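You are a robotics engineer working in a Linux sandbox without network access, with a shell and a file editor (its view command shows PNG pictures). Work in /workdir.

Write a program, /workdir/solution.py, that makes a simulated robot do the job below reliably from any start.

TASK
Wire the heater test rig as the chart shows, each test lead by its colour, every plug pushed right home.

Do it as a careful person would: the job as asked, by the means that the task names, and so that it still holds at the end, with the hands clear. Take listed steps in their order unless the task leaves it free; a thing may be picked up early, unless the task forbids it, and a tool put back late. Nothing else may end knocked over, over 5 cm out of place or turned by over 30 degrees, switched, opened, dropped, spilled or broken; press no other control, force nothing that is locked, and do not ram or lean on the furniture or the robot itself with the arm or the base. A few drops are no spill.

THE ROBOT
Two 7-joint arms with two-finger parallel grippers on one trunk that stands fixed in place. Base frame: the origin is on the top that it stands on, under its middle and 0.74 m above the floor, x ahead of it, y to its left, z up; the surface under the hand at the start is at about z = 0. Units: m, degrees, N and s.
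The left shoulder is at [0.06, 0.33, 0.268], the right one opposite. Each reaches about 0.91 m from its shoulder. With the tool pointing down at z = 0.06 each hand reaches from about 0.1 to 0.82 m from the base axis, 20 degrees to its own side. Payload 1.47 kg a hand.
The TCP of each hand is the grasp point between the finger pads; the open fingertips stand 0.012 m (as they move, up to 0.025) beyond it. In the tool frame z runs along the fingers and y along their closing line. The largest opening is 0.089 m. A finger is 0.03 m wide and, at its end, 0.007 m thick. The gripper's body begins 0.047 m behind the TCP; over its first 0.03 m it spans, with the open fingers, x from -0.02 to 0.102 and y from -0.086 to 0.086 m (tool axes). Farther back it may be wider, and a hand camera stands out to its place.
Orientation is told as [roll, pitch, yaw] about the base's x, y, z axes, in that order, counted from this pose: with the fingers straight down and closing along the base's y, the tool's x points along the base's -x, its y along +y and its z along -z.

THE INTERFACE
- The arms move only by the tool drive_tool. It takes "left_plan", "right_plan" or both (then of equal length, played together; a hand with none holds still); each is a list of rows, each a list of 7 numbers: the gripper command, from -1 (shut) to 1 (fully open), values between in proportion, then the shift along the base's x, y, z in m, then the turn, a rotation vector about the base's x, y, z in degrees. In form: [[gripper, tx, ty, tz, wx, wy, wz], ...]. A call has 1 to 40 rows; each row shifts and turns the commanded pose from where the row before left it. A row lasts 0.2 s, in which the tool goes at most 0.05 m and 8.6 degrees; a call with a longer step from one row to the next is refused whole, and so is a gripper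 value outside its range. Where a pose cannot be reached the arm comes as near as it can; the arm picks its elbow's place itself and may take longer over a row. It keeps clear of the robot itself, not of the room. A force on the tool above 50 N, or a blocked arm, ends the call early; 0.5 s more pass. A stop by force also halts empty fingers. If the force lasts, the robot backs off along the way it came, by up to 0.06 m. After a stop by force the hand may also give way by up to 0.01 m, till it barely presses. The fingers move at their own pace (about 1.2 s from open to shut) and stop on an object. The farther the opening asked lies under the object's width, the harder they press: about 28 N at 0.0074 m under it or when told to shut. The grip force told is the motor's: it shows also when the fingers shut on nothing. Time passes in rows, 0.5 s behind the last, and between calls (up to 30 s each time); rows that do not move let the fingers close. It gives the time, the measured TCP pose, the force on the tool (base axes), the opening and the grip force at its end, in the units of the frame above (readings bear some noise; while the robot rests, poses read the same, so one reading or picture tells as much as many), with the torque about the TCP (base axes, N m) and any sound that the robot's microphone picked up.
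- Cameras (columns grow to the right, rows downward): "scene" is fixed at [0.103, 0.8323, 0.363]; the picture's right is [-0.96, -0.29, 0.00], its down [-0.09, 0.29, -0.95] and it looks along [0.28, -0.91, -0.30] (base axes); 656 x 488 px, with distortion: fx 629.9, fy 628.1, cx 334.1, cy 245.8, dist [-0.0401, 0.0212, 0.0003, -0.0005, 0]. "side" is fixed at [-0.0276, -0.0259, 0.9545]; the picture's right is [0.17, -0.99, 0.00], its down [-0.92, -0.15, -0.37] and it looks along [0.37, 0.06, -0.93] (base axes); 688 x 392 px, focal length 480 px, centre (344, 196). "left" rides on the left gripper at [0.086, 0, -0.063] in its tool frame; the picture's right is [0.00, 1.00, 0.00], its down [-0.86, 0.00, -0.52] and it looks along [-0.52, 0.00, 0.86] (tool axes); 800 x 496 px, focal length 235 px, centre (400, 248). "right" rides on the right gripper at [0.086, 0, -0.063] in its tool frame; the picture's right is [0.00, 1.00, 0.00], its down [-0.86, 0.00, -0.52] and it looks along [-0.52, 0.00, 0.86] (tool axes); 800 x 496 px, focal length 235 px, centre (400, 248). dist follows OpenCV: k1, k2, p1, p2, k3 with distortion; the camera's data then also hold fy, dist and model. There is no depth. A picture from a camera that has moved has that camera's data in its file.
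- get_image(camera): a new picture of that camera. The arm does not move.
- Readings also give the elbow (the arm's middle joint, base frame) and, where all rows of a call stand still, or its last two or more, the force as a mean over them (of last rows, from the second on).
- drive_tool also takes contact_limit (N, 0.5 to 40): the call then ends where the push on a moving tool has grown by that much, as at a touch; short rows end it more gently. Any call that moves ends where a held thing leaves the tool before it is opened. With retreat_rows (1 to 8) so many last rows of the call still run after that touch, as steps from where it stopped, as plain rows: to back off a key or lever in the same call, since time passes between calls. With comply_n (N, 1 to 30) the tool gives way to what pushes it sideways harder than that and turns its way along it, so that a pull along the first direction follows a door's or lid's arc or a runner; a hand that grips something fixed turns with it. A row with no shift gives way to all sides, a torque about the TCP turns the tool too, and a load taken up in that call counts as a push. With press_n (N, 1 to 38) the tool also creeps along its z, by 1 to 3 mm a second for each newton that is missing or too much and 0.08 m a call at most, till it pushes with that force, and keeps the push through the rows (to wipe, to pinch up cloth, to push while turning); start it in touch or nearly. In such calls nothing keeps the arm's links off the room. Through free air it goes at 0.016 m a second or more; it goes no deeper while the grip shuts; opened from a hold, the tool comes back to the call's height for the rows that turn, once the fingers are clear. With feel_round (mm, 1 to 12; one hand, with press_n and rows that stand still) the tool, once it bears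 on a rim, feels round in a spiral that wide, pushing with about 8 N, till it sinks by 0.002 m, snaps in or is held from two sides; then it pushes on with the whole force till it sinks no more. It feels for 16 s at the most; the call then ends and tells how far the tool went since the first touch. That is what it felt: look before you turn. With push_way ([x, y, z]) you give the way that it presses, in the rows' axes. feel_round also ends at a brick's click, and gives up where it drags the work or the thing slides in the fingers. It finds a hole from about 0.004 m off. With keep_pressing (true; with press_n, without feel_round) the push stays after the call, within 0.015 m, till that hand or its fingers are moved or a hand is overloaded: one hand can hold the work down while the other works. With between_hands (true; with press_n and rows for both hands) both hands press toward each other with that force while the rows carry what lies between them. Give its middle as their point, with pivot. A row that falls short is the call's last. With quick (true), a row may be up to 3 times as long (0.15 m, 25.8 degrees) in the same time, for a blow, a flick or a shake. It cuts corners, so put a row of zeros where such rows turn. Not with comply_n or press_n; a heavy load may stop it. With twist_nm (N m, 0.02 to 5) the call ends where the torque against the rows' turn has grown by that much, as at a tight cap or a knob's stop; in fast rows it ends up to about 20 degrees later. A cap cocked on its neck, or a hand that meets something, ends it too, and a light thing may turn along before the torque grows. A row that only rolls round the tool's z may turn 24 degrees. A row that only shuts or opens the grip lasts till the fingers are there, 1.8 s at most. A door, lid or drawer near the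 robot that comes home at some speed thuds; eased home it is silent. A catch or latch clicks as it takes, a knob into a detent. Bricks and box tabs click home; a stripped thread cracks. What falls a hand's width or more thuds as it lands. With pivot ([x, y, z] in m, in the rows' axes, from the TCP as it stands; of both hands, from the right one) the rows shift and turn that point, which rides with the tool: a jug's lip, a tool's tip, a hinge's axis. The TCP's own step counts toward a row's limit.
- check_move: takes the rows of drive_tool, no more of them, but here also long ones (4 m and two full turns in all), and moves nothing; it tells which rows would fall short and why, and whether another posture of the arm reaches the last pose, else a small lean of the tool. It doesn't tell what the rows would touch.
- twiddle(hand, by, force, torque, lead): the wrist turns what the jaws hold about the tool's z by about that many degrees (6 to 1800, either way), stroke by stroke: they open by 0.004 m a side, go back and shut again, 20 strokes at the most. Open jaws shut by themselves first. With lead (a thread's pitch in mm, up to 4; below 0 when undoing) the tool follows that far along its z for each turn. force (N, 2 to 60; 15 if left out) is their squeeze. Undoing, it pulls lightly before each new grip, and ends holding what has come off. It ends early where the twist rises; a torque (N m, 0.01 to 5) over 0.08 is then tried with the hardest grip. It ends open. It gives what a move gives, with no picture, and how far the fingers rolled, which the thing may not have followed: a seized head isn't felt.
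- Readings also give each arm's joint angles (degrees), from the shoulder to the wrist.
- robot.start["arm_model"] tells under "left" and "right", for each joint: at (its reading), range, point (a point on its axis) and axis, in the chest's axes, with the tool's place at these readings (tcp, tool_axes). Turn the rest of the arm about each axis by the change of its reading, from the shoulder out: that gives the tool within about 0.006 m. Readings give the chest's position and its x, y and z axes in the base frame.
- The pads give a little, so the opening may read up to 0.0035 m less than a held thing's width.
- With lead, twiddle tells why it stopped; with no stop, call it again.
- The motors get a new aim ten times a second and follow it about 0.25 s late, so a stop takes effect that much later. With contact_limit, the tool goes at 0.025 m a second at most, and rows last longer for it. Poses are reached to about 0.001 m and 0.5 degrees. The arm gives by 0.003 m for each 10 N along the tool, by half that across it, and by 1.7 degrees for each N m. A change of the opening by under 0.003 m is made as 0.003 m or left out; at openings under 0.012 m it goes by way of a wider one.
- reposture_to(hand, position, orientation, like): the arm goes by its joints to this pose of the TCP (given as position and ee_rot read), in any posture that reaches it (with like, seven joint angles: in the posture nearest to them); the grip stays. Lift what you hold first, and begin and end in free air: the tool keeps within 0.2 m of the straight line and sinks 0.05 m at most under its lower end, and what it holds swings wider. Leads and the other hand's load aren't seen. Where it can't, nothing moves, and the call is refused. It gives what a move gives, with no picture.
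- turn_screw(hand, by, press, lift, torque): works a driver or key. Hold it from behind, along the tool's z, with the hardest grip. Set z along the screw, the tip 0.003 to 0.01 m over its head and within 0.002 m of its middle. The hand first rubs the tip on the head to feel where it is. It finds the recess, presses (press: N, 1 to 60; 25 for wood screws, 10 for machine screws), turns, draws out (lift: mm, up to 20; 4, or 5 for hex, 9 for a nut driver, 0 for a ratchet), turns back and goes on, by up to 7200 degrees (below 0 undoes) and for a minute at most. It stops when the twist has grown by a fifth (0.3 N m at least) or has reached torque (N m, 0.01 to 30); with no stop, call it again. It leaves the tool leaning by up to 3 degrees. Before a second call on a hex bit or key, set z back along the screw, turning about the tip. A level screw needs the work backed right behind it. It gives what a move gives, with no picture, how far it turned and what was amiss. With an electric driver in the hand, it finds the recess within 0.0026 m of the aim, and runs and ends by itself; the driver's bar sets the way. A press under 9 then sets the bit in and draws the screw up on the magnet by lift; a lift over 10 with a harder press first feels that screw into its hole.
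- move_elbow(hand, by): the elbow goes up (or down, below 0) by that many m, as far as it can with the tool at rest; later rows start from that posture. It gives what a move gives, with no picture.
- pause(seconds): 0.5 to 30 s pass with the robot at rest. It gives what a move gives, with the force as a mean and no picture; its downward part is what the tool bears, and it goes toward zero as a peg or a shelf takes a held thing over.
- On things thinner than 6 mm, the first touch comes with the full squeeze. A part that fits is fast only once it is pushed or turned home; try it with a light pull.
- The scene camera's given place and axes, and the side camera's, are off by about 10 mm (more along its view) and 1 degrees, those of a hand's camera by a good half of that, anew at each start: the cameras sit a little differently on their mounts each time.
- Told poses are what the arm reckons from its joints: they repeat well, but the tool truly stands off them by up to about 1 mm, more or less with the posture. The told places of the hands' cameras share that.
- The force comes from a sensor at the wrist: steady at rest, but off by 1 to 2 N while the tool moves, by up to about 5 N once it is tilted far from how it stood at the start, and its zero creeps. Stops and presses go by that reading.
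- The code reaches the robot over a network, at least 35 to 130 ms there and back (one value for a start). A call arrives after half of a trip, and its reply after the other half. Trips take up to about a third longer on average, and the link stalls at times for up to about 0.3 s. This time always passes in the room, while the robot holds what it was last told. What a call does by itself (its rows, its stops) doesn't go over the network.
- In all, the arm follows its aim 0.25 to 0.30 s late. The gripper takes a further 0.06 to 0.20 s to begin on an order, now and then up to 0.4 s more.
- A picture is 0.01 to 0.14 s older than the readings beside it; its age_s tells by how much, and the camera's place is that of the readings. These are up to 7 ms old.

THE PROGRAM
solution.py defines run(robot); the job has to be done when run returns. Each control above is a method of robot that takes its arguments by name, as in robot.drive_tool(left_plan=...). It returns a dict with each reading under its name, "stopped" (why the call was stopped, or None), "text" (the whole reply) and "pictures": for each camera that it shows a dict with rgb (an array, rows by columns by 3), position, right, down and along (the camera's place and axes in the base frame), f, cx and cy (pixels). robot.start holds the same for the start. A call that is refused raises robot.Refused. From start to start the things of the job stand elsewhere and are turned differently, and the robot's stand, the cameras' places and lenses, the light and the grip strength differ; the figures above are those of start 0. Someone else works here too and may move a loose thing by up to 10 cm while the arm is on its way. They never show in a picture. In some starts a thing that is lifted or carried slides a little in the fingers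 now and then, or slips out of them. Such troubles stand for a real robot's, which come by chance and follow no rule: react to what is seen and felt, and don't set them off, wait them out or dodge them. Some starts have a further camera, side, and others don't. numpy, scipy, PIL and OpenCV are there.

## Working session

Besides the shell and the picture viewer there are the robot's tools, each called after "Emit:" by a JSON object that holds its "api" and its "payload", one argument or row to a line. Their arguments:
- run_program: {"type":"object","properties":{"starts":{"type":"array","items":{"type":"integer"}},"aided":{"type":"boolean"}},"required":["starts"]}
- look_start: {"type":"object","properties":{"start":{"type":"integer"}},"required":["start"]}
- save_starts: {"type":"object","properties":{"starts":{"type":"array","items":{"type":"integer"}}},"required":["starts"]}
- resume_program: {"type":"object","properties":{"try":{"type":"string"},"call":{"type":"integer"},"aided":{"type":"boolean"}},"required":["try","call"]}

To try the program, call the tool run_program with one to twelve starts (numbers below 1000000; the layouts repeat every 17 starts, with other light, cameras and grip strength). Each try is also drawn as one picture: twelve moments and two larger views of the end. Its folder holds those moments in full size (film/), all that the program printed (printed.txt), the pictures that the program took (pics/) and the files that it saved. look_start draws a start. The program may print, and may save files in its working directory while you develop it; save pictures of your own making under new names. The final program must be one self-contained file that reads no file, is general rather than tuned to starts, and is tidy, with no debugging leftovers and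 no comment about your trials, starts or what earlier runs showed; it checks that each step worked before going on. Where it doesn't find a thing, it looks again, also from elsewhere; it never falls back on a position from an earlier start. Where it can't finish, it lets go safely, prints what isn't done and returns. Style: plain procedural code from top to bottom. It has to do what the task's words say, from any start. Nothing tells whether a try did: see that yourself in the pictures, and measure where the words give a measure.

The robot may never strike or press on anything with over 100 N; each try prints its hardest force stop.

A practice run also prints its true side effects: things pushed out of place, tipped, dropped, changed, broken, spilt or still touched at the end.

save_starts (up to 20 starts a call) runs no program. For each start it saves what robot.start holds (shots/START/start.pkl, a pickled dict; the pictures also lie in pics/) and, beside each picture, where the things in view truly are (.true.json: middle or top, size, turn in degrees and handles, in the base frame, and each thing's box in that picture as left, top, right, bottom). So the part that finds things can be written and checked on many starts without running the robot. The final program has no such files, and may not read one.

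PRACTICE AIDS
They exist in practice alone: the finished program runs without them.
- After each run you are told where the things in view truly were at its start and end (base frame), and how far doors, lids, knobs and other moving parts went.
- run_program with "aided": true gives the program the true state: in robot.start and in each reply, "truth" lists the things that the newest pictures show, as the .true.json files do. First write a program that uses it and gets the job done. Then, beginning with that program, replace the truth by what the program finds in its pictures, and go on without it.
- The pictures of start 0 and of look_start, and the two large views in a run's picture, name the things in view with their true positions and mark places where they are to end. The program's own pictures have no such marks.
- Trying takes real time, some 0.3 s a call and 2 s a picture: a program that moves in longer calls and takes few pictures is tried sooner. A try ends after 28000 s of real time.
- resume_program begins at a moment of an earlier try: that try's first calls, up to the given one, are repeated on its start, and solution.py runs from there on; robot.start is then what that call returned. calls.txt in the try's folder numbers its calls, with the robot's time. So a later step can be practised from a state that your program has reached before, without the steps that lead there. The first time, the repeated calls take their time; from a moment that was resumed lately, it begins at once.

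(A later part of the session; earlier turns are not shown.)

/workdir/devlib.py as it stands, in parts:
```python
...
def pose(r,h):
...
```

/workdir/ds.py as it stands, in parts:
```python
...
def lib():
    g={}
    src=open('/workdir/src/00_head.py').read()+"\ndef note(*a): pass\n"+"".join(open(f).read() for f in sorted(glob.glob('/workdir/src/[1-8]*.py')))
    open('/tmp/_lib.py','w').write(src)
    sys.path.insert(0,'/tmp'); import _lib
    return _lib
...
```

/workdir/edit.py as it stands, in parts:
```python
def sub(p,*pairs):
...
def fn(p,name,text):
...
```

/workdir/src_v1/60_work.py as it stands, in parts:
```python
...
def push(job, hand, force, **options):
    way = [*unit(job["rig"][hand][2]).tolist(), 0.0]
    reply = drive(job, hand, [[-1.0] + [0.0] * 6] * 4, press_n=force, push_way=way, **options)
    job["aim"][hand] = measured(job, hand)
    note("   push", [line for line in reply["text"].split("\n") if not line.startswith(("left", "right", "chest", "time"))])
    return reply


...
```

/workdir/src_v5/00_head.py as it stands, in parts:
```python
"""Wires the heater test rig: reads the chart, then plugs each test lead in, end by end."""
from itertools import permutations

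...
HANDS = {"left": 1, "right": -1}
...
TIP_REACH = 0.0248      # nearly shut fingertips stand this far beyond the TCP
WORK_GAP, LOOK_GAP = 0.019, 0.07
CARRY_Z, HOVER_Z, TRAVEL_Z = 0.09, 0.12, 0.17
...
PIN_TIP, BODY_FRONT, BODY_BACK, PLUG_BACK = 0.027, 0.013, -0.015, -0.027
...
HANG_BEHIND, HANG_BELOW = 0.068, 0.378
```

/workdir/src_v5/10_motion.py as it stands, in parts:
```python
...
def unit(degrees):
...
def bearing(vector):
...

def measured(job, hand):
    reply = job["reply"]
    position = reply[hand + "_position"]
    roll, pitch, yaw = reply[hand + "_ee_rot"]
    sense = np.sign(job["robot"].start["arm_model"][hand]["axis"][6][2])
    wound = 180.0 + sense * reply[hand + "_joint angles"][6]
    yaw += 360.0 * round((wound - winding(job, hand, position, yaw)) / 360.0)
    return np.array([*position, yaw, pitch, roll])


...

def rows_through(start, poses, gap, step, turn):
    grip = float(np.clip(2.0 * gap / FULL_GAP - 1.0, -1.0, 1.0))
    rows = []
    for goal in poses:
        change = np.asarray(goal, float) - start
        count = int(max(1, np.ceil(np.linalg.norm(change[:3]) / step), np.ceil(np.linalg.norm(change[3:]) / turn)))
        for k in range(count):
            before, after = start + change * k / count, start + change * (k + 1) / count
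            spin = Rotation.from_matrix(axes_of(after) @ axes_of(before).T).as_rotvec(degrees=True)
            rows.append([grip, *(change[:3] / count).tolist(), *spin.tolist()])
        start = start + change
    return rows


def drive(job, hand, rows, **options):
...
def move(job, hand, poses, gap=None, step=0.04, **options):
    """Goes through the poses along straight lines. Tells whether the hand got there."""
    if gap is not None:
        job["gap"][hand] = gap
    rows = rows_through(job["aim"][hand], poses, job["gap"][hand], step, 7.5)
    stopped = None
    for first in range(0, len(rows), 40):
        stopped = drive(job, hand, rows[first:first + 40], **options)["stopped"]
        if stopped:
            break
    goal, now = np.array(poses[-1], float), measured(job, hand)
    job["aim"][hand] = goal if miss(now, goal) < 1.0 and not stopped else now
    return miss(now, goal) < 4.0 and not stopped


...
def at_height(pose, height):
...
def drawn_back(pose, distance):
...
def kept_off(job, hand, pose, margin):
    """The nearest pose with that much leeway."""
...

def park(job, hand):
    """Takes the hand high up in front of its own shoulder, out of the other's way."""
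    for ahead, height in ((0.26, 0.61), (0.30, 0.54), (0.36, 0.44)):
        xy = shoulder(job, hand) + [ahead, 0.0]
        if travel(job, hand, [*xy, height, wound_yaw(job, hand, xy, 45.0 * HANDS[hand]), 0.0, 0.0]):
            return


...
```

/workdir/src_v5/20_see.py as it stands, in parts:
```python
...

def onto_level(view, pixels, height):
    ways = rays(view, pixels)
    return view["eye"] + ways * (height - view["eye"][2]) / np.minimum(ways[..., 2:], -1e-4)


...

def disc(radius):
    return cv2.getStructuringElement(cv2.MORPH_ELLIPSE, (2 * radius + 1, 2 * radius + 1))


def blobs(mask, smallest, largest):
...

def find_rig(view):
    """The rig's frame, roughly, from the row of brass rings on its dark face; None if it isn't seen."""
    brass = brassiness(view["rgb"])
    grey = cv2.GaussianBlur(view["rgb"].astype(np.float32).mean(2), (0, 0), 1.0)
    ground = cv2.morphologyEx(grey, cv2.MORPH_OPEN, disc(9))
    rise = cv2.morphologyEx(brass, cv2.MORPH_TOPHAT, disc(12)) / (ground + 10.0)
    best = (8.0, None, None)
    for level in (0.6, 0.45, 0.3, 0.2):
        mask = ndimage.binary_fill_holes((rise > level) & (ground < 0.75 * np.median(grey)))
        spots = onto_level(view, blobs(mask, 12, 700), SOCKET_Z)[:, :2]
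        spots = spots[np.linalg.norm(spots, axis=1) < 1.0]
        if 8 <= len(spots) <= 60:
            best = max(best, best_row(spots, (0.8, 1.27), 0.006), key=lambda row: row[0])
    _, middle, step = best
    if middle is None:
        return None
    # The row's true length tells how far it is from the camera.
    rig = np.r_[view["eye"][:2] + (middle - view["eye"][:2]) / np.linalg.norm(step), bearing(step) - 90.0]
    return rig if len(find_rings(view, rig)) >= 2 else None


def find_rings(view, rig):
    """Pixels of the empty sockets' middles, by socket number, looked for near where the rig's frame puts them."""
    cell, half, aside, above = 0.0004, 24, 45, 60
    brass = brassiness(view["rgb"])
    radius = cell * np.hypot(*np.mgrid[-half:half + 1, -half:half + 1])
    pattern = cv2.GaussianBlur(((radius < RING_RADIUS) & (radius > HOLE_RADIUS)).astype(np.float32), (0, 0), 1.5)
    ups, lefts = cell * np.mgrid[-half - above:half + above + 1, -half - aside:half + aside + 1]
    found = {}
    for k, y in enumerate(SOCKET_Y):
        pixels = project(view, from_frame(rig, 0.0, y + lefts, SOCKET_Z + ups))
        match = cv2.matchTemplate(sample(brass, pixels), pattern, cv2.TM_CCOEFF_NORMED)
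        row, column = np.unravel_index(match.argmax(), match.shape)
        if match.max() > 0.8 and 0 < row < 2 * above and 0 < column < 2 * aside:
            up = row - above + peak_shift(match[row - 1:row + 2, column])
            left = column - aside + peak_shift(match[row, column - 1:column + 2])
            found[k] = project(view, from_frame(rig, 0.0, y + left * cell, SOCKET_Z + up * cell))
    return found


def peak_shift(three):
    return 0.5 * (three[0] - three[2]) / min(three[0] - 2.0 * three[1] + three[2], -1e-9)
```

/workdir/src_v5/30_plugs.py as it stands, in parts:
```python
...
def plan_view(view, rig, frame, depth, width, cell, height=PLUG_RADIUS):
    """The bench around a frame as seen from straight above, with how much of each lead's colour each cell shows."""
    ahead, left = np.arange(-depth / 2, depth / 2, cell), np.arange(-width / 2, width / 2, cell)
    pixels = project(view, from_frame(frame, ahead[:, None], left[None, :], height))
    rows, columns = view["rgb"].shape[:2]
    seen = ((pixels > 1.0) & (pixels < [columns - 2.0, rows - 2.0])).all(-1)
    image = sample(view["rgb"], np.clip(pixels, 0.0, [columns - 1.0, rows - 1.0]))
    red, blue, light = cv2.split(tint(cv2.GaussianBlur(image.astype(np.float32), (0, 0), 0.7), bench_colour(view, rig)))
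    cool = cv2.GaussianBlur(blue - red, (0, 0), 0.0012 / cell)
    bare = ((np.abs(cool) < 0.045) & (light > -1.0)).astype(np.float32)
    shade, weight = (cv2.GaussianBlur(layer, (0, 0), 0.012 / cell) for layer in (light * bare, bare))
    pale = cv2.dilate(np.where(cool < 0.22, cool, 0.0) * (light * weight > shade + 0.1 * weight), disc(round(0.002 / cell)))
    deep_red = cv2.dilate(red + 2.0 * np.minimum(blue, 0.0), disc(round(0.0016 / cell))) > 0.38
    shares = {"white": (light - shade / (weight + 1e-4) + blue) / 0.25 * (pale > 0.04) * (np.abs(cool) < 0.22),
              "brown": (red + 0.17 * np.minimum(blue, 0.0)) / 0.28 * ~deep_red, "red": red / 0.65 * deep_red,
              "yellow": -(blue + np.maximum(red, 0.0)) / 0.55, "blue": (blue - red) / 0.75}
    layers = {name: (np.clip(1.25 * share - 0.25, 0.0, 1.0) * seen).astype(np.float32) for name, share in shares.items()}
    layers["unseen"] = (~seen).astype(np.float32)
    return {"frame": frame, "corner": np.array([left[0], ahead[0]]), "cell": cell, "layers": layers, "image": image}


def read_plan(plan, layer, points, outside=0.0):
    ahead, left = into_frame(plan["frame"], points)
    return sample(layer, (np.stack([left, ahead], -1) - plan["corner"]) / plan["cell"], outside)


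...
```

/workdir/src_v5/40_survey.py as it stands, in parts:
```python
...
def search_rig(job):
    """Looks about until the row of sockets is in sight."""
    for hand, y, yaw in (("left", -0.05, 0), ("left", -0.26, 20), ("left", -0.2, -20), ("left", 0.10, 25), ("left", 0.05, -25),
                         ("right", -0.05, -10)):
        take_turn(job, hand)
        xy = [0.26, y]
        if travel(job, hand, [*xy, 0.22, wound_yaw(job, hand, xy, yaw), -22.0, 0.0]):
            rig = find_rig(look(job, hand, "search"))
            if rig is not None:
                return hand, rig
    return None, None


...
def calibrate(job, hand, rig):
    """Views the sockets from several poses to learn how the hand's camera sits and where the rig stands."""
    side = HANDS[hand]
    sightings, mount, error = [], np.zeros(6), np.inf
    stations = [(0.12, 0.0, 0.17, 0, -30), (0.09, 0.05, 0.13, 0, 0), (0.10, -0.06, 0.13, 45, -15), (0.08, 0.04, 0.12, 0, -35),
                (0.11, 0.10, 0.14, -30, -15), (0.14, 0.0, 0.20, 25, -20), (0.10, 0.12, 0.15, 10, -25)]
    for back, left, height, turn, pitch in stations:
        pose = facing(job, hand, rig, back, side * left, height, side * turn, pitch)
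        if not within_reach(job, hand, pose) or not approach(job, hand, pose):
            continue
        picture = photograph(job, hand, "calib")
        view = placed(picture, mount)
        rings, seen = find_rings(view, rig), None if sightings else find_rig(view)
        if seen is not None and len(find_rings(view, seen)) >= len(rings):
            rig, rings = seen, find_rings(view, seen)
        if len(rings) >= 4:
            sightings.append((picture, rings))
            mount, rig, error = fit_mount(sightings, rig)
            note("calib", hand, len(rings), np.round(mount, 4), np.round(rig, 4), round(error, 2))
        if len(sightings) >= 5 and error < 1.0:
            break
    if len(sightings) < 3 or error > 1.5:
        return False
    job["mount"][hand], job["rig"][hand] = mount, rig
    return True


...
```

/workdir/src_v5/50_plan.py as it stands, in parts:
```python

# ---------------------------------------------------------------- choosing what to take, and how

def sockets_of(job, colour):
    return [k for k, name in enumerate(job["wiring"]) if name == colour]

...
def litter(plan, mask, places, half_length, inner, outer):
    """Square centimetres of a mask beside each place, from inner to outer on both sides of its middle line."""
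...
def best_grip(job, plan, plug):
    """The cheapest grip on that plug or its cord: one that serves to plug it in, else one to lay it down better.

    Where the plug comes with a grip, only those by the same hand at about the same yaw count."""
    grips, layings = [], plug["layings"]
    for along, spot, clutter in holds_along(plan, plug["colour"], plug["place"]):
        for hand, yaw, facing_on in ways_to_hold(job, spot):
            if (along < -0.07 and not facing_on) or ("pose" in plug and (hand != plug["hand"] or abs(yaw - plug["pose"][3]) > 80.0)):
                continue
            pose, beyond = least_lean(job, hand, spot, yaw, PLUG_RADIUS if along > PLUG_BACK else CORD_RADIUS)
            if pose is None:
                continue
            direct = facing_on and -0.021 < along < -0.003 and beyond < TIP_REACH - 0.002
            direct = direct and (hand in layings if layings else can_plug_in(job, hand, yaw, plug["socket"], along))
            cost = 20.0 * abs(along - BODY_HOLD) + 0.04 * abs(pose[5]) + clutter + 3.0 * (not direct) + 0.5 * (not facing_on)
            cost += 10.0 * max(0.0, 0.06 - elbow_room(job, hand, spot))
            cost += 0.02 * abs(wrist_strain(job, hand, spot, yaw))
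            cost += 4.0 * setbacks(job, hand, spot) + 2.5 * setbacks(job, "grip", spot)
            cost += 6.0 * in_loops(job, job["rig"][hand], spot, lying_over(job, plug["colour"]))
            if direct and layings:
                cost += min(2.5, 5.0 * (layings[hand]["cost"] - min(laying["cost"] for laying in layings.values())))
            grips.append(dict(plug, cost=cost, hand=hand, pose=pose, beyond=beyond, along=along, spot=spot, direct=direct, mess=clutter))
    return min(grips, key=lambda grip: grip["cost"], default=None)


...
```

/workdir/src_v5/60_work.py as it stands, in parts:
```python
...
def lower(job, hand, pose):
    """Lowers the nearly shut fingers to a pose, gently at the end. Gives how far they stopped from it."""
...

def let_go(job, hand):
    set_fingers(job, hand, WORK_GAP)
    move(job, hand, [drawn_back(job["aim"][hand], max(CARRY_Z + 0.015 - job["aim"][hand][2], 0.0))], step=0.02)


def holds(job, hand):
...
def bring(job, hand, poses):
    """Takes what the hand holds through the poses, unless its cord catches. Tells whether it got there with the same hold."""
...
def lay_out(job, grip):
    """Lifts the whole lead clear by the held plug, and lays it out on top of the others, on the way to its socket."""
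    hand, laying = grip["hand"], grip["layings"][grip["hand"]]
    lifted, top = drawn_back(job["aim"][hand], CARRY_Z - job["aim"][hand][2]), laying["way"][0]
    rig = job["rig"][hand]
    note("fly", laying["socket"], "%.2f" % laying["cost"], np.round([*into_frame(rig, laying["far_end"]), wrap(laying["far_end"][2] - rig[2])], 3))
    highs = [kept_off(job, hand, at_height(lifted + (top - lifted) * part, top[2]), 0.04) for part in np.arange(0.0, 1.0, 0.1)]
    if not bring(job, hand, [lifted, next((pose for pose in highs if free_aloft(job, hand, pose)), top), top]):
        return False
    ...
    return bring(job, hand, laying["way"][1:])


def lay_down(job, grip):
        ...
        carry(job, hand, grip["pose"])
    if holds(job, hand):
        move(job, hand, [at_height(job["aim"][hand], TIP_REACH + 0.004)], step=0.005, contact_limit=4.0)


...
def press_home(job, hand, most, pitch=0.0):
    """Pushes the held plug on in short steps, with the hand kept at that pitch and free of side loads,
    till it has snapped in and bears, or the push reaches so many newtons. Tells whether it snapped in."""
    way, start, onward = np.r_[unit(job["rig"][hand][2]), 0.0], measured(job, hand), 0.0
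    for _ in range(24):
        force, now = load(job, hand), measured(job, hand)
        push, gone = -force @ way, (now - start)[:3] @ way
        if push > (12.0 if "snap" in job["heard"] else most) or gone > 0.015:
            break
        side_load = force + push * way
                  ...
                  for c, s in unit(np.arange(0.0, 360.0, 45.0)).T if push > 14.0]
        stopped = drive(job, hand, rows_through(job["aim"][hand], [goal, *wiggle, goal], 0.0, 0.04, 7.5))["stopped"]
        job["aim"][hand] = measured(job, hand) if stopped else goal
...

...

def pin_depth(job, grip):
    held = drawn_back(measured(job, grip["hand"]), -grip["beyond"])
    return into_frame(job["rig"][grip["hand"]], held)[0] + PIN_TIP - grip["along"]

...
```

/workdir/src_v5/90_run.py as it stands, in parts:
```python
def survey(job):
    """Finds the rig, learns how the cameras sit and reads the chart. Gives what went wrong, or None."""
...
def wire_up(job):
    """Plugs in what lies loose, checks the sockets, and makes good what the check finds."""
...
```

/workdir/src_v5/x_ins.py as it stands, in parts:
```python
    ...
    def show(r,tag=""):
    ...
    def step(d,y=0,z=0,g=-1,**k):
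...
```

```bash
cd /workdir && cat edit.py && python3 - <<'E'
import re,glob
from edit import sub, fn
for f in sorted(glob.glob('src/[0-9]*.py')):
    s=open(f).read()
    s=''.join(l for l in s.splitlines(True) if not re.match(r'\s+(note|trace|keep|tell|spy)\(',l))
    open(f,'w').write(s)
E
grep -n -E "tag|truth|\"over\"|\"check\"|\"chart\"|\"calib\"|\"search\"|close_|image\b.*}|mess=|refusal|\bkeep\b" src/[0-9]*.py | cut -c1-150; cat src/[0-9]*.py | awk 'length>120' | wc -l; cat src/[0-9]*.py | awk 'length>130' | wc -l; python3 -m black --version; python3 -m autopep8 --version; python3 -m yapf --version
```

```text
def sub(p,*pairs):
    p='/workdir/src/'+p
    s=open(p).read()
    for a,b in pairs:
        assert a in s,(p,a)
        s=s.replace(a,b)
    open(p,'w').write(s)
def fn(p,name,text):
    import re
    p='/workdir/src/'+p
    s=open(p).read()
    a=s.index('def '+name+'(')
    m=re.search(r'\n\n\n(def |# )',s[a:])
    b=a+m.start() if m else len(s.rstrip())
    s=s[:a]+text.strip()+s[b:] if text.strip() else s[:a].rstrip('\n')+s[b:]
    open(p,'w').write(s)
src/10_motion.py:43:    """That yaw with as many whole turns as keep the wrist within its range."""
src/10_motion.py:49:    """By how many degrees the yaw would have to be less to keep the wrist off the ends of its range, with the elbow tucked in."""
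src/10_motion.py:115:    """Where the arms' feet and the robot's body stand, each with how far this hand has to keep from it.
src/10_motion.py:184:    except job["robot"].Refused as refusal:
src/20_see.py:55:    keep = (area >= smallest) & (area <= largest) & (width < 2.5 * height) & (height < 2.5 * width)
src/20_see.py:56:    keep &= area > 0.45 * width * height
src/20_see.py:57:    return middles[1:][keep]
src/30_plugs.py:32:    return {"frame": frame, "corner": np.array([left[0], ahead[0]]), "cell": cell, "layers": layers, "image": image}
src/40_survey.py:5:def photograph(job, hand, tag):
src/40_survey.py:8:    job["truth"] = reply.get("truth")
src/40_survey.py:12:def look(job, hand, tag):
src/40_survey.py:13:    return placed(photograph(job, hand, tag), job["mount"].get(hand, np.zeros(6)))
src/40_survey.py:17:    """A pose in front of the rig's face, moved along it as far as it takes to keep the wrist well off its shoulder."""
src/40_survey.py:34:            rig = find_rig(look(job, hand, "search"))
src/40_survey.py:66:        picture = photograph(job, hand, "calib")
src/40_survey.py:95:            wiring = read_chart(look(job, hand, "chart"))
src/50_plan.py:245:            grips.append(dict(plug, cost=cost, hand=hand, pose=pose, beyond=beyond, along=along, spot=spot, direct=direct, mess=clu
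src/60_work.py:5:def view_from(job, back, left, height, pitch, tag):
src/60_work.py:12:                return hand, look(job, hand, tag)
src/60_work.py:21:        hand, view = view_from(job, back, left, 0.24, pitch, "over")
src/60_work.py:30:def close_in(job, grip):
src/60_work.py:39:        view = look(job, hand, "close_" + colour)
src/60_work.py:228:    grip = close_in(job, grip)
src/60_work.py:252:        hand, view = view_from(job, 0.01, SOCKET_Y[list(sockets)].mean(), 0.14, 0, "check")
src/90_run.py:40:        view_from(job, 0.12, 0.0, 0.24, 9, "over")
50
13
python3.13: No module named black
python3.13: No module named autopep8
python3.13: No module named yapf
```

```bash
cd /workdir && python3 - <<'E'
import re
from edit import sub, fn
def grab(p,name):
    s=open('src/'+p).read(); a=s.index('def '+name+'('); m=re.search(r'\n\n\n(def |# )',s[a:]); t=s[a:a+m.start()]; fn(p,name,''); return t
sub('00_head.py',('''"""Wires the heater test rig: reads the chart, then plugs each test lead in, end by end."""
''','''"""Wires the heater test rig as its chart shows.

The hand cameras find the row of sockets, are calibrated on it, and read the chart. Then, lead by lead, one hand
lifts the lead clear by a plug, lays it out on top of the others, and pushes that plug home; the far plug follows.
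A plug that can't be held the right way round is first laid down at a better place. The bench is looked at anew
before every grip, and every socket is looked at in the end.
"""
'''))
sub('10_motion.py',('Refused as refusal','Refused'),
 ('def measured(job, hand):\n','def measured(job, hand):\n    """The hand\'s pose by the newest readings."""\n'),
 ('def rows_through(start, poses, gap, step, turn):\n','def rows_through(start, poses, gap, step):\n    """Rows for drive_tool that go through the poses with that opening, none longer than the step."""\n'),
 ('np.linalg.norm(change[3:]) / turn)','np.linalg.norm(change[3:]) / 7.5)'),
 ('job["gap"][hand], step, 7.5)','job["gap"][hand], step)'),
 ('def park(job, hand):',grab('40_survey.py','approach')+'\n\n\ndef park(job, hand):'))
sub('20_see.py',('def disc(radius):',grab('30_plugs.py','lattice').replace(':\n',':\n    """Every combination of the ticks, as one row of values for each list of them."""\n',1)+'\n\n\ndef disc(radius):'),
 ('def find_rig(view):',grab('20_see.py','peak_shift').replace(':\n',':\n    """Where the peak lies, in steps from the middle one of three values."""\n',1)+'\n\n\ndef find_rig(view):') if 0 else ('def disc','def disc'))
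s=open('src/20_see.py').read()
a,b,c=s.index('def find_rig('),s.index('def find_rings('),s.index('def peak_shift(')
s=s[:a]+s[c:].replace(':\n',':\n    """Where the peak lies, in steps from the middle one of three values."""\n',1).rstrip()+'\n\n\n'+s[b:c]+s[a:b].rstrip()+'\n'
s=s.replace('cell, half, aside, above =','cell, half, aside, upward =').replace('half - above:half + above','half - upward:half + upward').replace('2 * above','2 * upward').replace('row - above','row - upward')
s=s.replace('def onto_level(view, pixels, height):\n','def onto_level(view, pixels, height):\n    """The points at that height that these pixels show."""\n')
open('src/20_see.py','w').write(s)
sub('30_plugs.py',(', "image": image}','}'),
 ('def read_plan(plan, layer, points, outside=0.0):\n','def read_plan(plan, layer, points, outside=0.0):\n    """What a layer of a plan view holds at these points of the bench."""\n'))
fn('40_survey.py','photograph','''
def photograph(job, hand):
    """A picture by the hand's camera, once the arm has come to rest."""
    job["reply"] = job["robot"].pause(seconds=0.5)
    return job["robot"].get_image(camera=hand)["pictures"][hand]
''')
sub('40_survey.py',('hand, tag)','hand)'),(', "search")',')'),(', "calib")',')'),(', "chart")',')'),
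 ('"""Looks about until the row of sockets is in sight."""','"""Looks about until the row of sockets is in sight. Gives the hand that saw it and the rig\'s frame."""'))
sub('50_plan.py',(', mess=clutter',''),
 ('choosing what to take, and how\n','''choosing what to take, and how
# A grip is a dict. It names a plug (colour, place, socket) and the hand and pose that hold it, at a spot "along" its
# axis from its middle and "beyond" the TCP. It is "direct" where the plug can go into its socket as it is held.
'''))
sub('60_work.py',('pitch, tag)','pitch)'),('hand, tag)','hand)'),(', "over")',')'),(', "close_" + colour)',')'),(', "check")',')'),
 ('0.0, 0.04, 7.5)','0.0, 0.04)'),
 ('''    till it has snapped in and bears, or the push reaches so many newtons. Tells whether it snapped in."""
    way, start, onward = np.r_[unit(job["rig"][hand][2]), 0.0], measured(job, hand), 0.0
''','''    till the push reaches so many newtons or the fingers slide. Tells whether it snapped in."""
    way, start = np.r_[unit(job["rig"][hand][2]), 0.0], measured(job, hand)
    onward, farthest = 0.0, 0.015
'''),
 ('''        if push > (12.0 if "snap" in job["heard"] else most) or gone > 0.015:
''','''        if "snap" in job["heard"]:
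            most, farthest = min(most, 30.0), min(farthest, gone + 0.002)
        if push > most or gone > farthest:
'''),
 ('''laying["way"][0]
    rig = job["rig"][hand]
''','''laying["way"][0]
'''),
 ('''def let_go(job, hand):
''','''def set_down(job, hand):
    """Lowers what the hand holds till it touches."""
    move(job, hand, [at_height(job["aim"][hand], TIP_REACH + 0.004)], step=0.005, contact_limit=4.0)


def let_go(job, hand):
'''),
 ('''    if holds(job, hand):
        move(job, hand, [at_height(job["aim"][hand], TIP_REACH + 0.004)], step=0.005, contact_limit=4.0)
''','''    if holds(job, hand):
        set_down(job, hand)
'''),
 ('def pin_depth(job, grip):\n','def pin_depth(job, grip):\n    """How far the held plug\'s pin is in past the rig\'s face."""\n'))
fn('90_run.py','run','''
def report(job):
    """Prints each plug that isn't known to be home."""
    for socket, colour in enumerate(job["wiring"] or []):
        if socket not in job["home"]:
            state = "may not be right home in" if socket in job["seated"] else "is still missing from"
            print(f"Not done: the {colour} plug {state} socket {socket + 1} from the left.")


def withdraw(job):
    """Sets down whatever is still held, and takes the hands clear."""
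    for hand in sorted(job["out"]):
        if job["gap"][hand] == 0.0:
            set_down(job, hand)
            let_go(job, hand)
        park(job, hand)


def run(robot):
    job = {
        "robot": robot,
        "reply": robot.start,                    # the newest readings
        "gap": dict.fromkeys(HANDS, WORK_GAP),   # the opening last asked of each hand
        "tare": dict.fromkeys(HANDS, 0.0),       # what each force sensor reads in free air
        "out": set(HANDS),                       # the hands that aren't parked
        "heard": "",                             # the sounds since a plug set out for its socket
        "mount": {},                             # each hand camera's mount error
        "rig": {},                               # the rig's frame as each hand finds it
        "wiring": None,                          # the chart's colour for each socket
        "seated": set(),                         # the sockets with a plug in them
        "home": set(),                           # those of them whose plug has snapped home
        "uppermost": None,                       # the lead last laid on top of the others
        "setbacks": [],                          # what has gone wrong, and where
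    }
    job["aim"] = {hand: measured(job, hand) for hand in HANDS}
    try:
        trouble = survey(job)
        if trouble:
            print(f"Nothing is wired: {trouble}.")
        else:
            wire_up(job)
    except robot.Refused as refusal:
        print(f"The wiring was broken off, as the robot refused a move: {refusal}")
    report(job)
    withdraw(job)
''')
E
cat > build.sh <<'E'
#!/bin/bash
cd /workdir; cat $(ls src/[0-9]*.py) $1 > solution.py; python3 -m py_compile solution.py
E
./build.sh; cat > lint.py <<'E'
import ast,builtins,symtable,re
s=open('solution.py').read(); t=ast.parse(s)
top=set()
for n in t.body:
    if isinstance(n,ast.FunctionDef): assert n.name not in top,n.name; top.add(n.name)
    elif isinstance(n,ast.Assign): top|={x.id for x in ast.walk(n.targets[0]) if isinstance(x,ast.Name)}
    elif isinstance(n,(ast.Import,ast.ImportFrom)): top|={a.asname or a.name for a in n.names}
loads={x.id for x in ast.walk(t) if isinstance(x,ast.Name) and isinstance(x.ctx,ast.Load)}
print('unused top',top-loads)
sig={n.name:n.args for n in t.body if isinstance(n,ast.FunctionDef)}
for n in t.body:
    if isinstance(n,ast.FunctionDef):
        st={x.id for x in ast.walk(n) if isinstance(x,ast.Name) and isinstance(x.ctx,ast.Store)}|{x.arg for x in ast.walk(n) if isinstance(x,ast.arg)}|{x.name for x in ast.walk(n) if isinstance(x,ast.ExceptHandler) or (isinstance(x,ast.FunctionDef) and x is not n)}
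        ld={x.id for x in ast.walk(n) if isinstance(x,ast.Name) and isinstance(x.ctx,ast.Load)}
        if st-ld-{'_',None}: print(n.name,'unused',st-ld-{'_',None})
        if ld-st-top-set(dir(builtins)): print(n.name,'undefined',ld-st-top-set(dir(builtins)))
        if st&top: print(n.name,'shadows',st&top)
        for c in ast.walk(n):
            if isinstance(c,ast.Call) and isinstance(c.func,ast.Name) and c.func.id in sig and c.func.id not in st and not any(isinstance(a,ast.Starred) for a in c.args):
                a=sig[c.func.id]
                if not a.vararg and not len(a.args)-len(a.defaults)<=len(c.args)+len(c.keywords) or (not a.vararg and len(c.args)>len(a.args)): print(n.name,'bad call',c.func.id)
print('blank runs',len(re.findall(r'\n\n\n\n',s)),'lines',s.count('\n'))
E
python3 lint.py; awk 'length>120{print FILENAME":"FNR": "$0}' src/[0-9]*.py | sed 's/src\///; s/_[a-z]*.py//'
```

```text
unused top {'run'}
plan_view shadows {'columns'}
blank runs 0 lines 1355
00:31: COLOURS = {"white": (0.0, 0.0), "brown": (0.48, -0.31), "red": (1.09, -0.06), "yellow": (0.18, -1.25), "blue": (-0.5, 0.63)}
10:50:     """By how many degrees the yaw would have to be less to keep the wrist off the ends of its range, with the elbow tucked in."""
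10:148:     return kept_off(job, hand, at_height(pose, height), np.interp(height, [CARRY_Z, HOVER_Z, TRAVEL_Z], [0.0, 0.025, 0.06]))
10:193:     """Brings an arm that has drifted from its best posture back to it, in steps so small that the hand stays in its place."""
10:208:     """Like move, but in short stretches, between which the elbow is kept in. Tells whether nothing held the hand back."""
10:233:         drawn_in = kept_off(job, hand, [*foot + 0.38 * unit(bearing(far[:2] - foot)), 0.35, near[3] + swing, 0.0, 0.0], 0.06)
30:25:     pale = cv2.dilate(np.where(cool < 0.22, cool, 0.0) * (light * weight > shade + 0.1 * weight), disc(round(0.002 / cell)))
30:30:     layers = {name: (np.clip(1.25 * share - 0.25, 0.0, 1.0) * seen).astype(np.float32) for name, share in shares.items()}
30:90:     peaks = np.argwhere((bulk > 0.25) & (around < 0.5) & (bulk >= ndimage.maximum_filter(bulk, round(0.012 / plan["cell"]))))
40:28:     for hand, y, yaw in (("left", -0.05, 0), ("left", -0.26, 20), ("left", -0.2, -20), ("left", 0.10, 25), ("left", 0.05, -25),
40:59:     stations = [(0.12, 0.0, 0.17, 0, -30), (0.09, 0.05, 0.13, 0, 0), (0.10, -0.06, 0.13, 45, -15), (0.08, 0.04, 0.12, 0, -35),
50:31:     return sum(max(0.0, 1.0 - np.linalg.norm(place[:2] - where[:2]) / 0.04) for what, where in job["setbacks"] if what == kind)
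50:35:     """The plugs of a colour that lie on the bench, with their likeness; not the rig, the seated plugs or the arms' feet."""
50:41:         seated = any(np.linalg.norm(raised[:2] - seat(rig, k)[:2]) < 0.015 for k in sockets_of(job, colour) if k in job["seated"])
50:55:         across, out = (2.0 * left - first - second) / (first - second + 2.0 * margin), ahead / (0.215 + margin - 0.4 * (first - second))
50:72:     ahead, side, left = lattice(np.arange(-half_length, half_length + 0.001, 0.002), [-1.0, 1.0], np.arange(inner + 0.001, outer, 0.002))
50:77:     """How hemmed in by other things and by the rig a plug of that colour would lie at each place; about 0.35 on a cord."""
50:85:     """Places to hold a plug or its cord, each with how far it lies ahead of the plug's middle and how much is in the fingers' way."""
50:92:     beside = litter(plan, others, spots, 0.015, 0.004, 0.010) + litter(plan, other_things(plan, None), spots, 0.015, 0.010, outer)
50:94:     return zip(alongs, spots, 12.0 * (across + blocked) + np.where(alongs > PLUG_BACK, 1.5, 7.0) * np.minimum(beside, 1.5))
50:108:     flare = np.interp(rise, [0.016, 0.018, 0.04, 0.048, 0.062, 0.068, 0.1], [0.0075, 0.012, 0.012, 0.018, 0.031, 0.045, 0.05])
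50:148:     return [(hand, yaw, abs(wrap(yaw - spot[2])) < 90.0) for hand in job["rig"] for yaw in yaws if can_hold_at(job, hand, spot, yaw)]
50:154:                          + 8.0 * max(0.0, 0.04 - elbow_room(job, hand, place)) + 0.003 * abs(wrist_strain(job, hand, place, yaw))
50:174:     """Poses that set the hanging far plug down at the end of a shape and pay the cord out along it toward the socket."""
50:185:     return [at_height(way[0], HANG_BELOW + 0.04), way[0]] + [kept_off(job, hand, pose, 0.046 * (pose[2] > 0.14)) for pose in way[1:]]
50:191:     return (within_reach(job, hand, pose) and np.linalg.norm(offset) > 0.235 and (pose[2] < 0.33 or HANDS[hand] * offset[1] > 0.14)
50:233:             if (along < -0.07 and not facing_on) or ("pose" in plug and (hand != plug["hand"] or abs(yaw - plug["pose"][3]) > 80.0)):
50:240:             cost = 20.0 * abs(along - BODY_HOLD) + 0.04 * abs(pose[5]) + clutter + 3.0 * (not direct) + 0.5 * (not facing_on)
50:247:             grips.append(dict(plug, cost=cost, hand=hand, pose=pose, beyond=beyond, along=along, spot=spot, direct=direct))
50:259:     """The lead to begin with, so that each other one keeps an end free to be taken in its turn; else the one nearest the rig."""
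50:261:     ends = [(grip["colour"], grip["rank"], {name: burial(job, rig, grip["spot"], name) for name in lanes}) for grip in grips]
50:264:         return sum(20.0 * turn * lanes[colour] + min((0.7 if turn else 1.0) * rank + sum(buried[name] for name in order[:turn])
50:280:             "colour": colour, "place": place, "score": score, "bench": plan, "far_end": far_end, "begun": len(empty) == 1,
50:292:     grips = [grip for colour in COLOURS if empty_sockets(job, colour) for grip in grips_on_lead(job, hand, view, plan, colour)]
50:301:     """Where to set the hand down so that its plug comes to lie clear, within its cord's reach, and ready to be plugged in."""
50:304:     ahead, left, turn = lattice(np.arange(-0.30, -0.055, 0.012), np.arange(-0.30, 0.25, 0.02), np.arange(-120.0, 121.0, 20.0))
50:311:         places = np.column_stack([spots + trail * np.minimum(1.0, length / np.linalg.norm(trail, axis=1))[:, None], bearing(trail.T)])
50:315:     spans, bends = np.linalg.norm(chords, axis=1) + length + 0.065 * len(anchors), np.abs(wrap(bearing(chords.T) - headings))
50:317:         costs += 0.002 * np.maximum(0.0, bends - 50.0) + np.maximum(0.0, 0.265 - spans) + np.where(spans > 0.36, np.inf, 0.0)
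60:40:         plan = plan_view(view, job["rig"][hand], [*(grip["spot"][:2] + grip["place"][:2]) / 2, hover[3]], 0.3, 0.26, 0.0006)
60:41:         near = [place for place, _ in loose_plugs(job, hand, view, plan, colour) if np.linalg.norm(place[:2] - grip["place"][:2]) < 0.035]
60:50:         if np.linalg.norm(grip["spot"][:2] - hover[:2]) < (0.02 if grip["direct"] else 0.06) and abs(grip["pose"][3] - hover[3]) < 30.0:
60:68:     if lower(job, hand, drawn_back(grip["pose"], 0.0 if on_plug else -0.001)) > 0.008 or np.linalg.norm(load(job, hand)) > 7.0:
60:97:     """Takes what the hand holds through the poses, unless its cord catches. Tells whether it got there with the same hold."""
60:106:     return bring(job, hand, [lifted] + [kept_off(job, hand, lifted + (goal - lifted) * part, 0.012) for part in parts] + [goal])
60:113:     highs = [kept_off(job, hand, at_height(lifted + (top - lifted) * part, top[2]), 0.04) for part in np.arange(0.0, 1.0, 0.1)]
60:173:     """Pushes a plug home by the shoulder behind its body, where the fingers can't slide. Tells whether it snapped in."""
60:178:     return move(job, hand, [job["aim"][hand] - distance * np.r_[unit(job["rig"][hand][2]), np.zeros(4)]], step=0.003, contact_limit=30.0)
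60:188:     drive(job, hand, [[-1.0] + [0.0] * 6] * 4, press_n=10.0, feel_round=5.0, push_way=[*unit(job["rig"][hand][2]).tolist(), 0.0])
```

```bash
cd /workdir && cp solution.py /tmp/before_wrap.py && python3 - <<'E'
from edit import sub
def brk(p,*marks):
    """break the line before each mark, aligned with the innermost open bracket"""
    p='src/'+p; s=open(p).read()
    for m in marks:
        assert s.count(' '+m)==1,(m,s.count(' '+m))
        i=s.index(' '+m); depth=0; j=i
        while True:
            j-=1
            if s[j] in ')]}': depth+=1
            if s[j] in '([{':
                if depth==0: break
                depth-=1
        col=j-s.rfind('\n',0,j)
        s=s[:i]+'\n'+' '*col+s[i+1:]
    open(p,'w').write(s)
brk('00_head.py','"yellow": (0.18')
brk('10_motion.py','np.interp(height, [CARRY_Z')
sub('10_motion.py',('By how many degrees the yaw would have to be less to keep the wrist off the ends of its range, with the elbow tucked in.','How much less the yaw would have to be to keep the wrist off the ends of its range, with the elbow tucked in.'),
 ('Brings an arm that has drifted from its best posture back to it, in steps so small that the hand stays in its place.','Brings an arm back to its best posture, in steps so small that the hand stays in its place.'),
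 ('Like move, but in short stretches, between which the elbow is kept in. Tells whether nothing held the hand back.','Like move, but in short stretches with the elbow kept in. Tells whether nothing held the hand back.'),
 ('''        drawn_in = kept_off(job, hand, [*foot + 0.38 * unit(bearing(far[:2] - foot)), 0.35,''','''        xy = foot + 0.38 * unit(bearing(far[:2] - foot))
        drawn_in = kept_off(job, hand, [*xy, 0.35,'''))
brk('30_plugs.py','disc(round(0.002 / cell)))','for name, share in shares')
sub('30_plugs.py',('rows, columns = view','tall, wide = view'),('[columns - 2.0, rows - 2.0]','[wide - 2.0, tall - 2.0]'),('[columns - 1.0, rows - 1.0]','[wide - 1.0, tall - 1.0]'),
 ('''    peaks = np.argwhere((bulk > 0.25) & (around < 0.5) & (bulk >= ndimage.maximum_filter(bulk, round(0.012 / plan["cell"]))))''',
  '''    highest = ndimage.maximum_filter(bulk, round(0.012 / plan["cell"]))
    peaks = np.argwhere((bulk > 0.25) & (around < 0.5) & (bulk >= highest))'''))
sub('40_survey.py',(''' ("left", 0.10, 25), ("left", 0.05, -25),
                         ("right"''','''
                         ("left", 0.10, 25), ("left", 0.05, -25), ("right"'''),
 (''' (0.08, 0.04, 0.12, 0, -35),
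                (0.11, 0.10, 0.14, -30, -15), (0.14, 0.0, 0.20, 25, -20), (0.10''','''
                (0.08, 0.04, 0.12, 0, -35), (0.11, 0.10, 0.14, -30, -15), (0.14, 0.0, 0.20, 25, -20),
                (0.10'''))
brk('50_plan.py','for what, where in job','for k in sockets_of(job, colour) if k in job["seated"])','np.arange(inner + 0.001','[0.0075, 0.012, 0.012','for hand in job["rig"] for yaw in yaws',
 '+ 0.003 * abs(wrist_strain','along=along, spot=spot','for grip in grips]\n\n    def trouble','for grip in grips_on_lead','np.arange(-120.0, 121.0')
sub('50_plan.py',("The plugs of a colour that lie on the bench, with their likeness; not the rig, the seated plugs or the arms' feet.","The plugs of a colour that lie on the bench, with their likeness; not the rig, seated plugs or the arms' feet."),
 ('''across, out = (2.0 * left - first - second) / (first - second + 2.0 * margin), ahead''','''across = (2.0 * left - first - second) / (first - second + 2.0 * margin)
        out = ahead'''),
 ("How hemmed in by other things and by the rig a plug of that colour would lie at each place; about 0.35 on a cord.","How hemmed in by other things and by the rig a plug of that colour would lie at each place."),
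 ("each with how far it lies ahead of the plug's middle and how much","each with how far it lies ahead of the plug's middle\n    and how much"),
 ("0.004, 0.010) + litter(","0.004, 0.010)\n    beside += litter("),
 ("    return zip(alongs, spots, 12.0 * (across + blocked) + np.where(alongs > PLUG_BACK, 1.5, 7.0) * np.minimum(beside, 1.5))","    clutter = 12.0 * (across + blocked) + np.where(alongs > PLUG_BACK, 1.5, 7.0) * np.minimum(beside, 1.5)\n    return zip(alongs, spots, clutter)"),
 ("and pay the cord out along it toward the socket.","and pay the cord out along it."),
 ("    return [at_height(way[0], HANG_BELOW + 0.04), way[0]] + [kept_off(job, hand, pose, 0.046 * (pose[2] > 0.14)) for pose in way[1:]]","    descent = [kept_off(job, hand, pose, 0.046 * (pose[2] > 0.14)) for pose in way[1:]]\n    return [at_height(way[0], HANG_BELOW + 0.04), way[0], *descent]"),
 ("> 0.235 and (pose[2] < 0.33","> 0.235\n            and (pose[2] < 0.33"),
 ('''if (along < -0.07 and not facing_on) or ("pose" in plug and (hand != plug["hand"] or abs(yaw - plug["pose"][3]) > 80.0)):
''','''if along < -0.07 and not facing_on:
                continue
            if "pose" in plug and (hand != plug["hand"] or abs(yaw - plug["pose"][3]) > 80.0):
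'''),
 ("+ clutter + 3.0 * (not direct)","+ clutter\n            cost += 3.0 * (not direct)"),
 ("The lead to begin with, so that each other one keeps an end free to be taken in its turn; else the one nearest the rig.","The lead to begin with, so that each other one keeps an end free for its turn; else the one nearest the rig."),
 ('''lanes[colour] + min((0.7 if turn else 1.0) * rank + sum(buried[name] for name in order[:turn])
                                                     for owner''','''lanes[colour]
                   + min((0.7 if turn else 1.0) * rank + sum(buried[name] for name in order[:turn])
                         for owner'''),
 (''' "begun": len(empty) == 1,
''','''
            "begun": len(empty) == 1,
'''),
 ("Where to set the hand down so that its plug comes to lie clear, within its cord's reach, and ready to be plugged in.","Where to set the hand down so that its plug lies clear, within its cord's reach, and ready to be plugged in."),
 ("        places = np.column_stack([spots + trail * np.minimum(1.0, length / np.linalg.norm(trail, axis=1))[:, None], bearing(trail.T)])","        share = np.minimum(1.0, length / np.linalg.norm(trail, axis=1))\n        places = np.column_stack([spots + trail * share[:, None], bearing(trail.T)])"),
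 ("spans, bends = np.linalg.norm(chords, axis=1) + length + 0.065 * len(anchors), np","spans = np.linalg.norm(chords, axis=1) + length + 0.065 * len(anchors)\n    bends = np"),
 ("0.265 - spans) + np.where(spans > 0.36, np.inf, 0.0)","0.265 - spans)\n        costs[spans > 0.36] = np.inf"))
brk('60_work.py','if np.linalg.norm(place[:2] - grip["place"][:2]) < 0.035','for part in np.arange(0.0, 1.0, 0.1)]')
sub('60_work.py',('''        plan = plan_view(view, job["rig"][hand], [*(grip["spot"][:2] + grip["place"][:2]) / 2, hover[3]]''','''        middle = (grip["spot"][:2] + grip["place"][:2]) / 2.0
        plan = plan_view(view, job["rig"][hand], [*middle, hover[3]]'''),
 ('''        if np.linalg.norm(grip["spot"][:2] - hover[:2]) < (0.02''','''        aside = np.linalg.norm(grip["spot"][:2] - hover[:2])
        if aside < (0.02'''),
 ('''    if lower(job, hand, drawn_back(grip["pose"], 0.0 if on_plug else -0.001)) > 0.008 or''','''    off = lower(job, hand, drawn_back(grip["pose"], 0.0 if on_plug else -0.001))
    if off > 0.008 or'''),
 ("Takes what the hand holds through the poses, unless its cord catches. Tells whether it got there with the same hold.","Takes what is held through the poses, unless its cord catches. Tells whether it got there in the same hold."),
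 ('''    return bring(job, hand, [lifted] + [kept_off(job, hand, lifted + (goal - lifted) * part, 0.012) for part in parts] + [goal])''','''    between = [kept_off(job, hand, lifted + (goal - lifted) * part, 0.012) for part in parts]
    return bring(job, hand, [lifted, *between, goal])'''),
 ("Pushes a plug home by the shoulder behind its body, where the fingers can't slide. Tells whether it snapped in.","Pushes a plug home by the step behind its body, where the fingers can't slide. Tells whether it snapped in."),
 ('''    return move(job, hand, [job["aim"][hand] - distance * np.r_[unit(job["rig"][hand][2]), np.zeros(4)]], step''','''    goal = job["aim"][hand] - distance * np.r_[unit(job["rig"][hand][2]), np.zeros(4)]
    return move(job, hand, [goal], step'''),
 ('''    drive(job, hand, [[-1.0] + [0.0] * 6] * 4, press_n=10.0, feel_round=5.0, push_way=[*unit(job["rig"][hand][2]).tolist(), 0.0])''','''    way = [*unit(job["rig"][hand][2]).tolist(), 0.0]
    drive(job, hand, [[-1.0] + [0.0] * 6] * 4, press_n=10.0, feel_round=5.0, push_way=way)'''))
E
./build.sh; python3 lint.py; awk 'length>120{print FNR": "length}' solution.py | tr '\n' ' '; grep -n -i -E "trial|\bstarts?\b [0-9]|earlier|debug|open\(" solution.py | cut -c1-110
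cat > src/x_log.py <<'E'


# dev-only logging wrapper
LOG = open("log.txt", "w")
np.set_printoptions(suppress=True, linewidth=200)
def note(*w): print(*w, file=LOG, flush=True)
def _trace(job, hand, n, options):
    r = job["reply"]
    note("  ", r["time_s"], hand[0], n, r[hand + "_position"], r[hand + "_ee_rot"], "F", r[hand + "_wrist_force"], "gap", r[hand + "_finger_gap"],
         "el", np.round(r[hand + "_elbow"], 2).tolist(), "q", np.round(r[hand + "_joint angles"]).astype(int).tolist(), options or "", r.get("heard", ""), (r["stopped"] or "")[:110])
def _tell(word, g):
    if g: note(word, g["colour"], g["socket"], g["hand"], "direct" if g["direct"] else "relay", "cost %.2f along %.3f roll %d mess 0" % (g["cost"], g["along"], g["pose"][5]), np.round(g["place"], 4), round(g["pose"][3]))
def _after(name, f):
    g = globals()[name]
    def w(*a, **k):
        r = g(*a, **k); f(r, *a, **k); return r
    globals()[name] = w
_after("drive", lambda r, job, hand, rows, **o: _trace(job, hand, len(rows), o))
_after("reposture", lambda r, job, hand, *a: _trace(job, hand, 0, "reposture") if r else note("refused"))
_after("choose", lambda r, job: (note("shot p%03d_over" % job["reply"]["time_s"]), _tell("plan", r)))
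_after("close_in", lambda r, *a: _tell("close", r))
_after("take", lambda r, job, g: note("took", job["reply"][g["hand"] + "_finger_gap"], r))
_after("lay_out", lambda r, job, g: note("fly", g["socket"], r))
_after("lay_down", lambda r, *a: note("lay down"))
_after("press_home", lambda r, *a: note("press", a[2], r))
_after("plug_in", lambda r, *a: note("SEATED" if r else "FAILED"))
_after("seated_fit", lambda r, *a: note("check", "%.0f/%.1f" % (r[0] * 100, r[1] * 1000)))
_after("press_again", lambda r, job, k: note("again", k))
E
./build.sh src/x_log.py
```

```text
unused top {'run'}
blank runs 0 lines 1394
543:        trials = np.column_stack([shifts, place[2] + steps[:, 2] * turn])
544:        scores = likeness(plan, colour, trials)
545:        place, shift, turn = trials[scores.argmax()], shift * 0.65, turn * 0.65
554:        trials = np.column_stack([np.tile(spots[-1][:2], (len(turns), 1)), spots[-1][2] + turns])
555:        shown = read_plan(plan, plan["layers"][colour], spread(trials, lengths, 0.0)).mean(1) - 0.003 * np
558:        heading = trials[shown.argmax(), 2]
573:        trials = np.column_stack([from_frame(plan["frame"], ahead, left)[:2] + (along * unit(headings)).T,
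574:        scores = likeness(plan, colour, trials)
575:        best = trials[scores.argmax()]
576:        turned = trials[(scores * (np.abs(wrap(headings - best[2])) > 90.0)).argmax()]
```

```bash
cd /workdir && sed -i 's/\btrials\b/guesses/g' src/30_plugs.py && ./build.sh && python3 lint.py && awk 'length>120{print FNR": "length}' solution.py; ./build.sh src/x_log.py
```

```text
unused top {'run'}
blank runs 0 lines 1394
```

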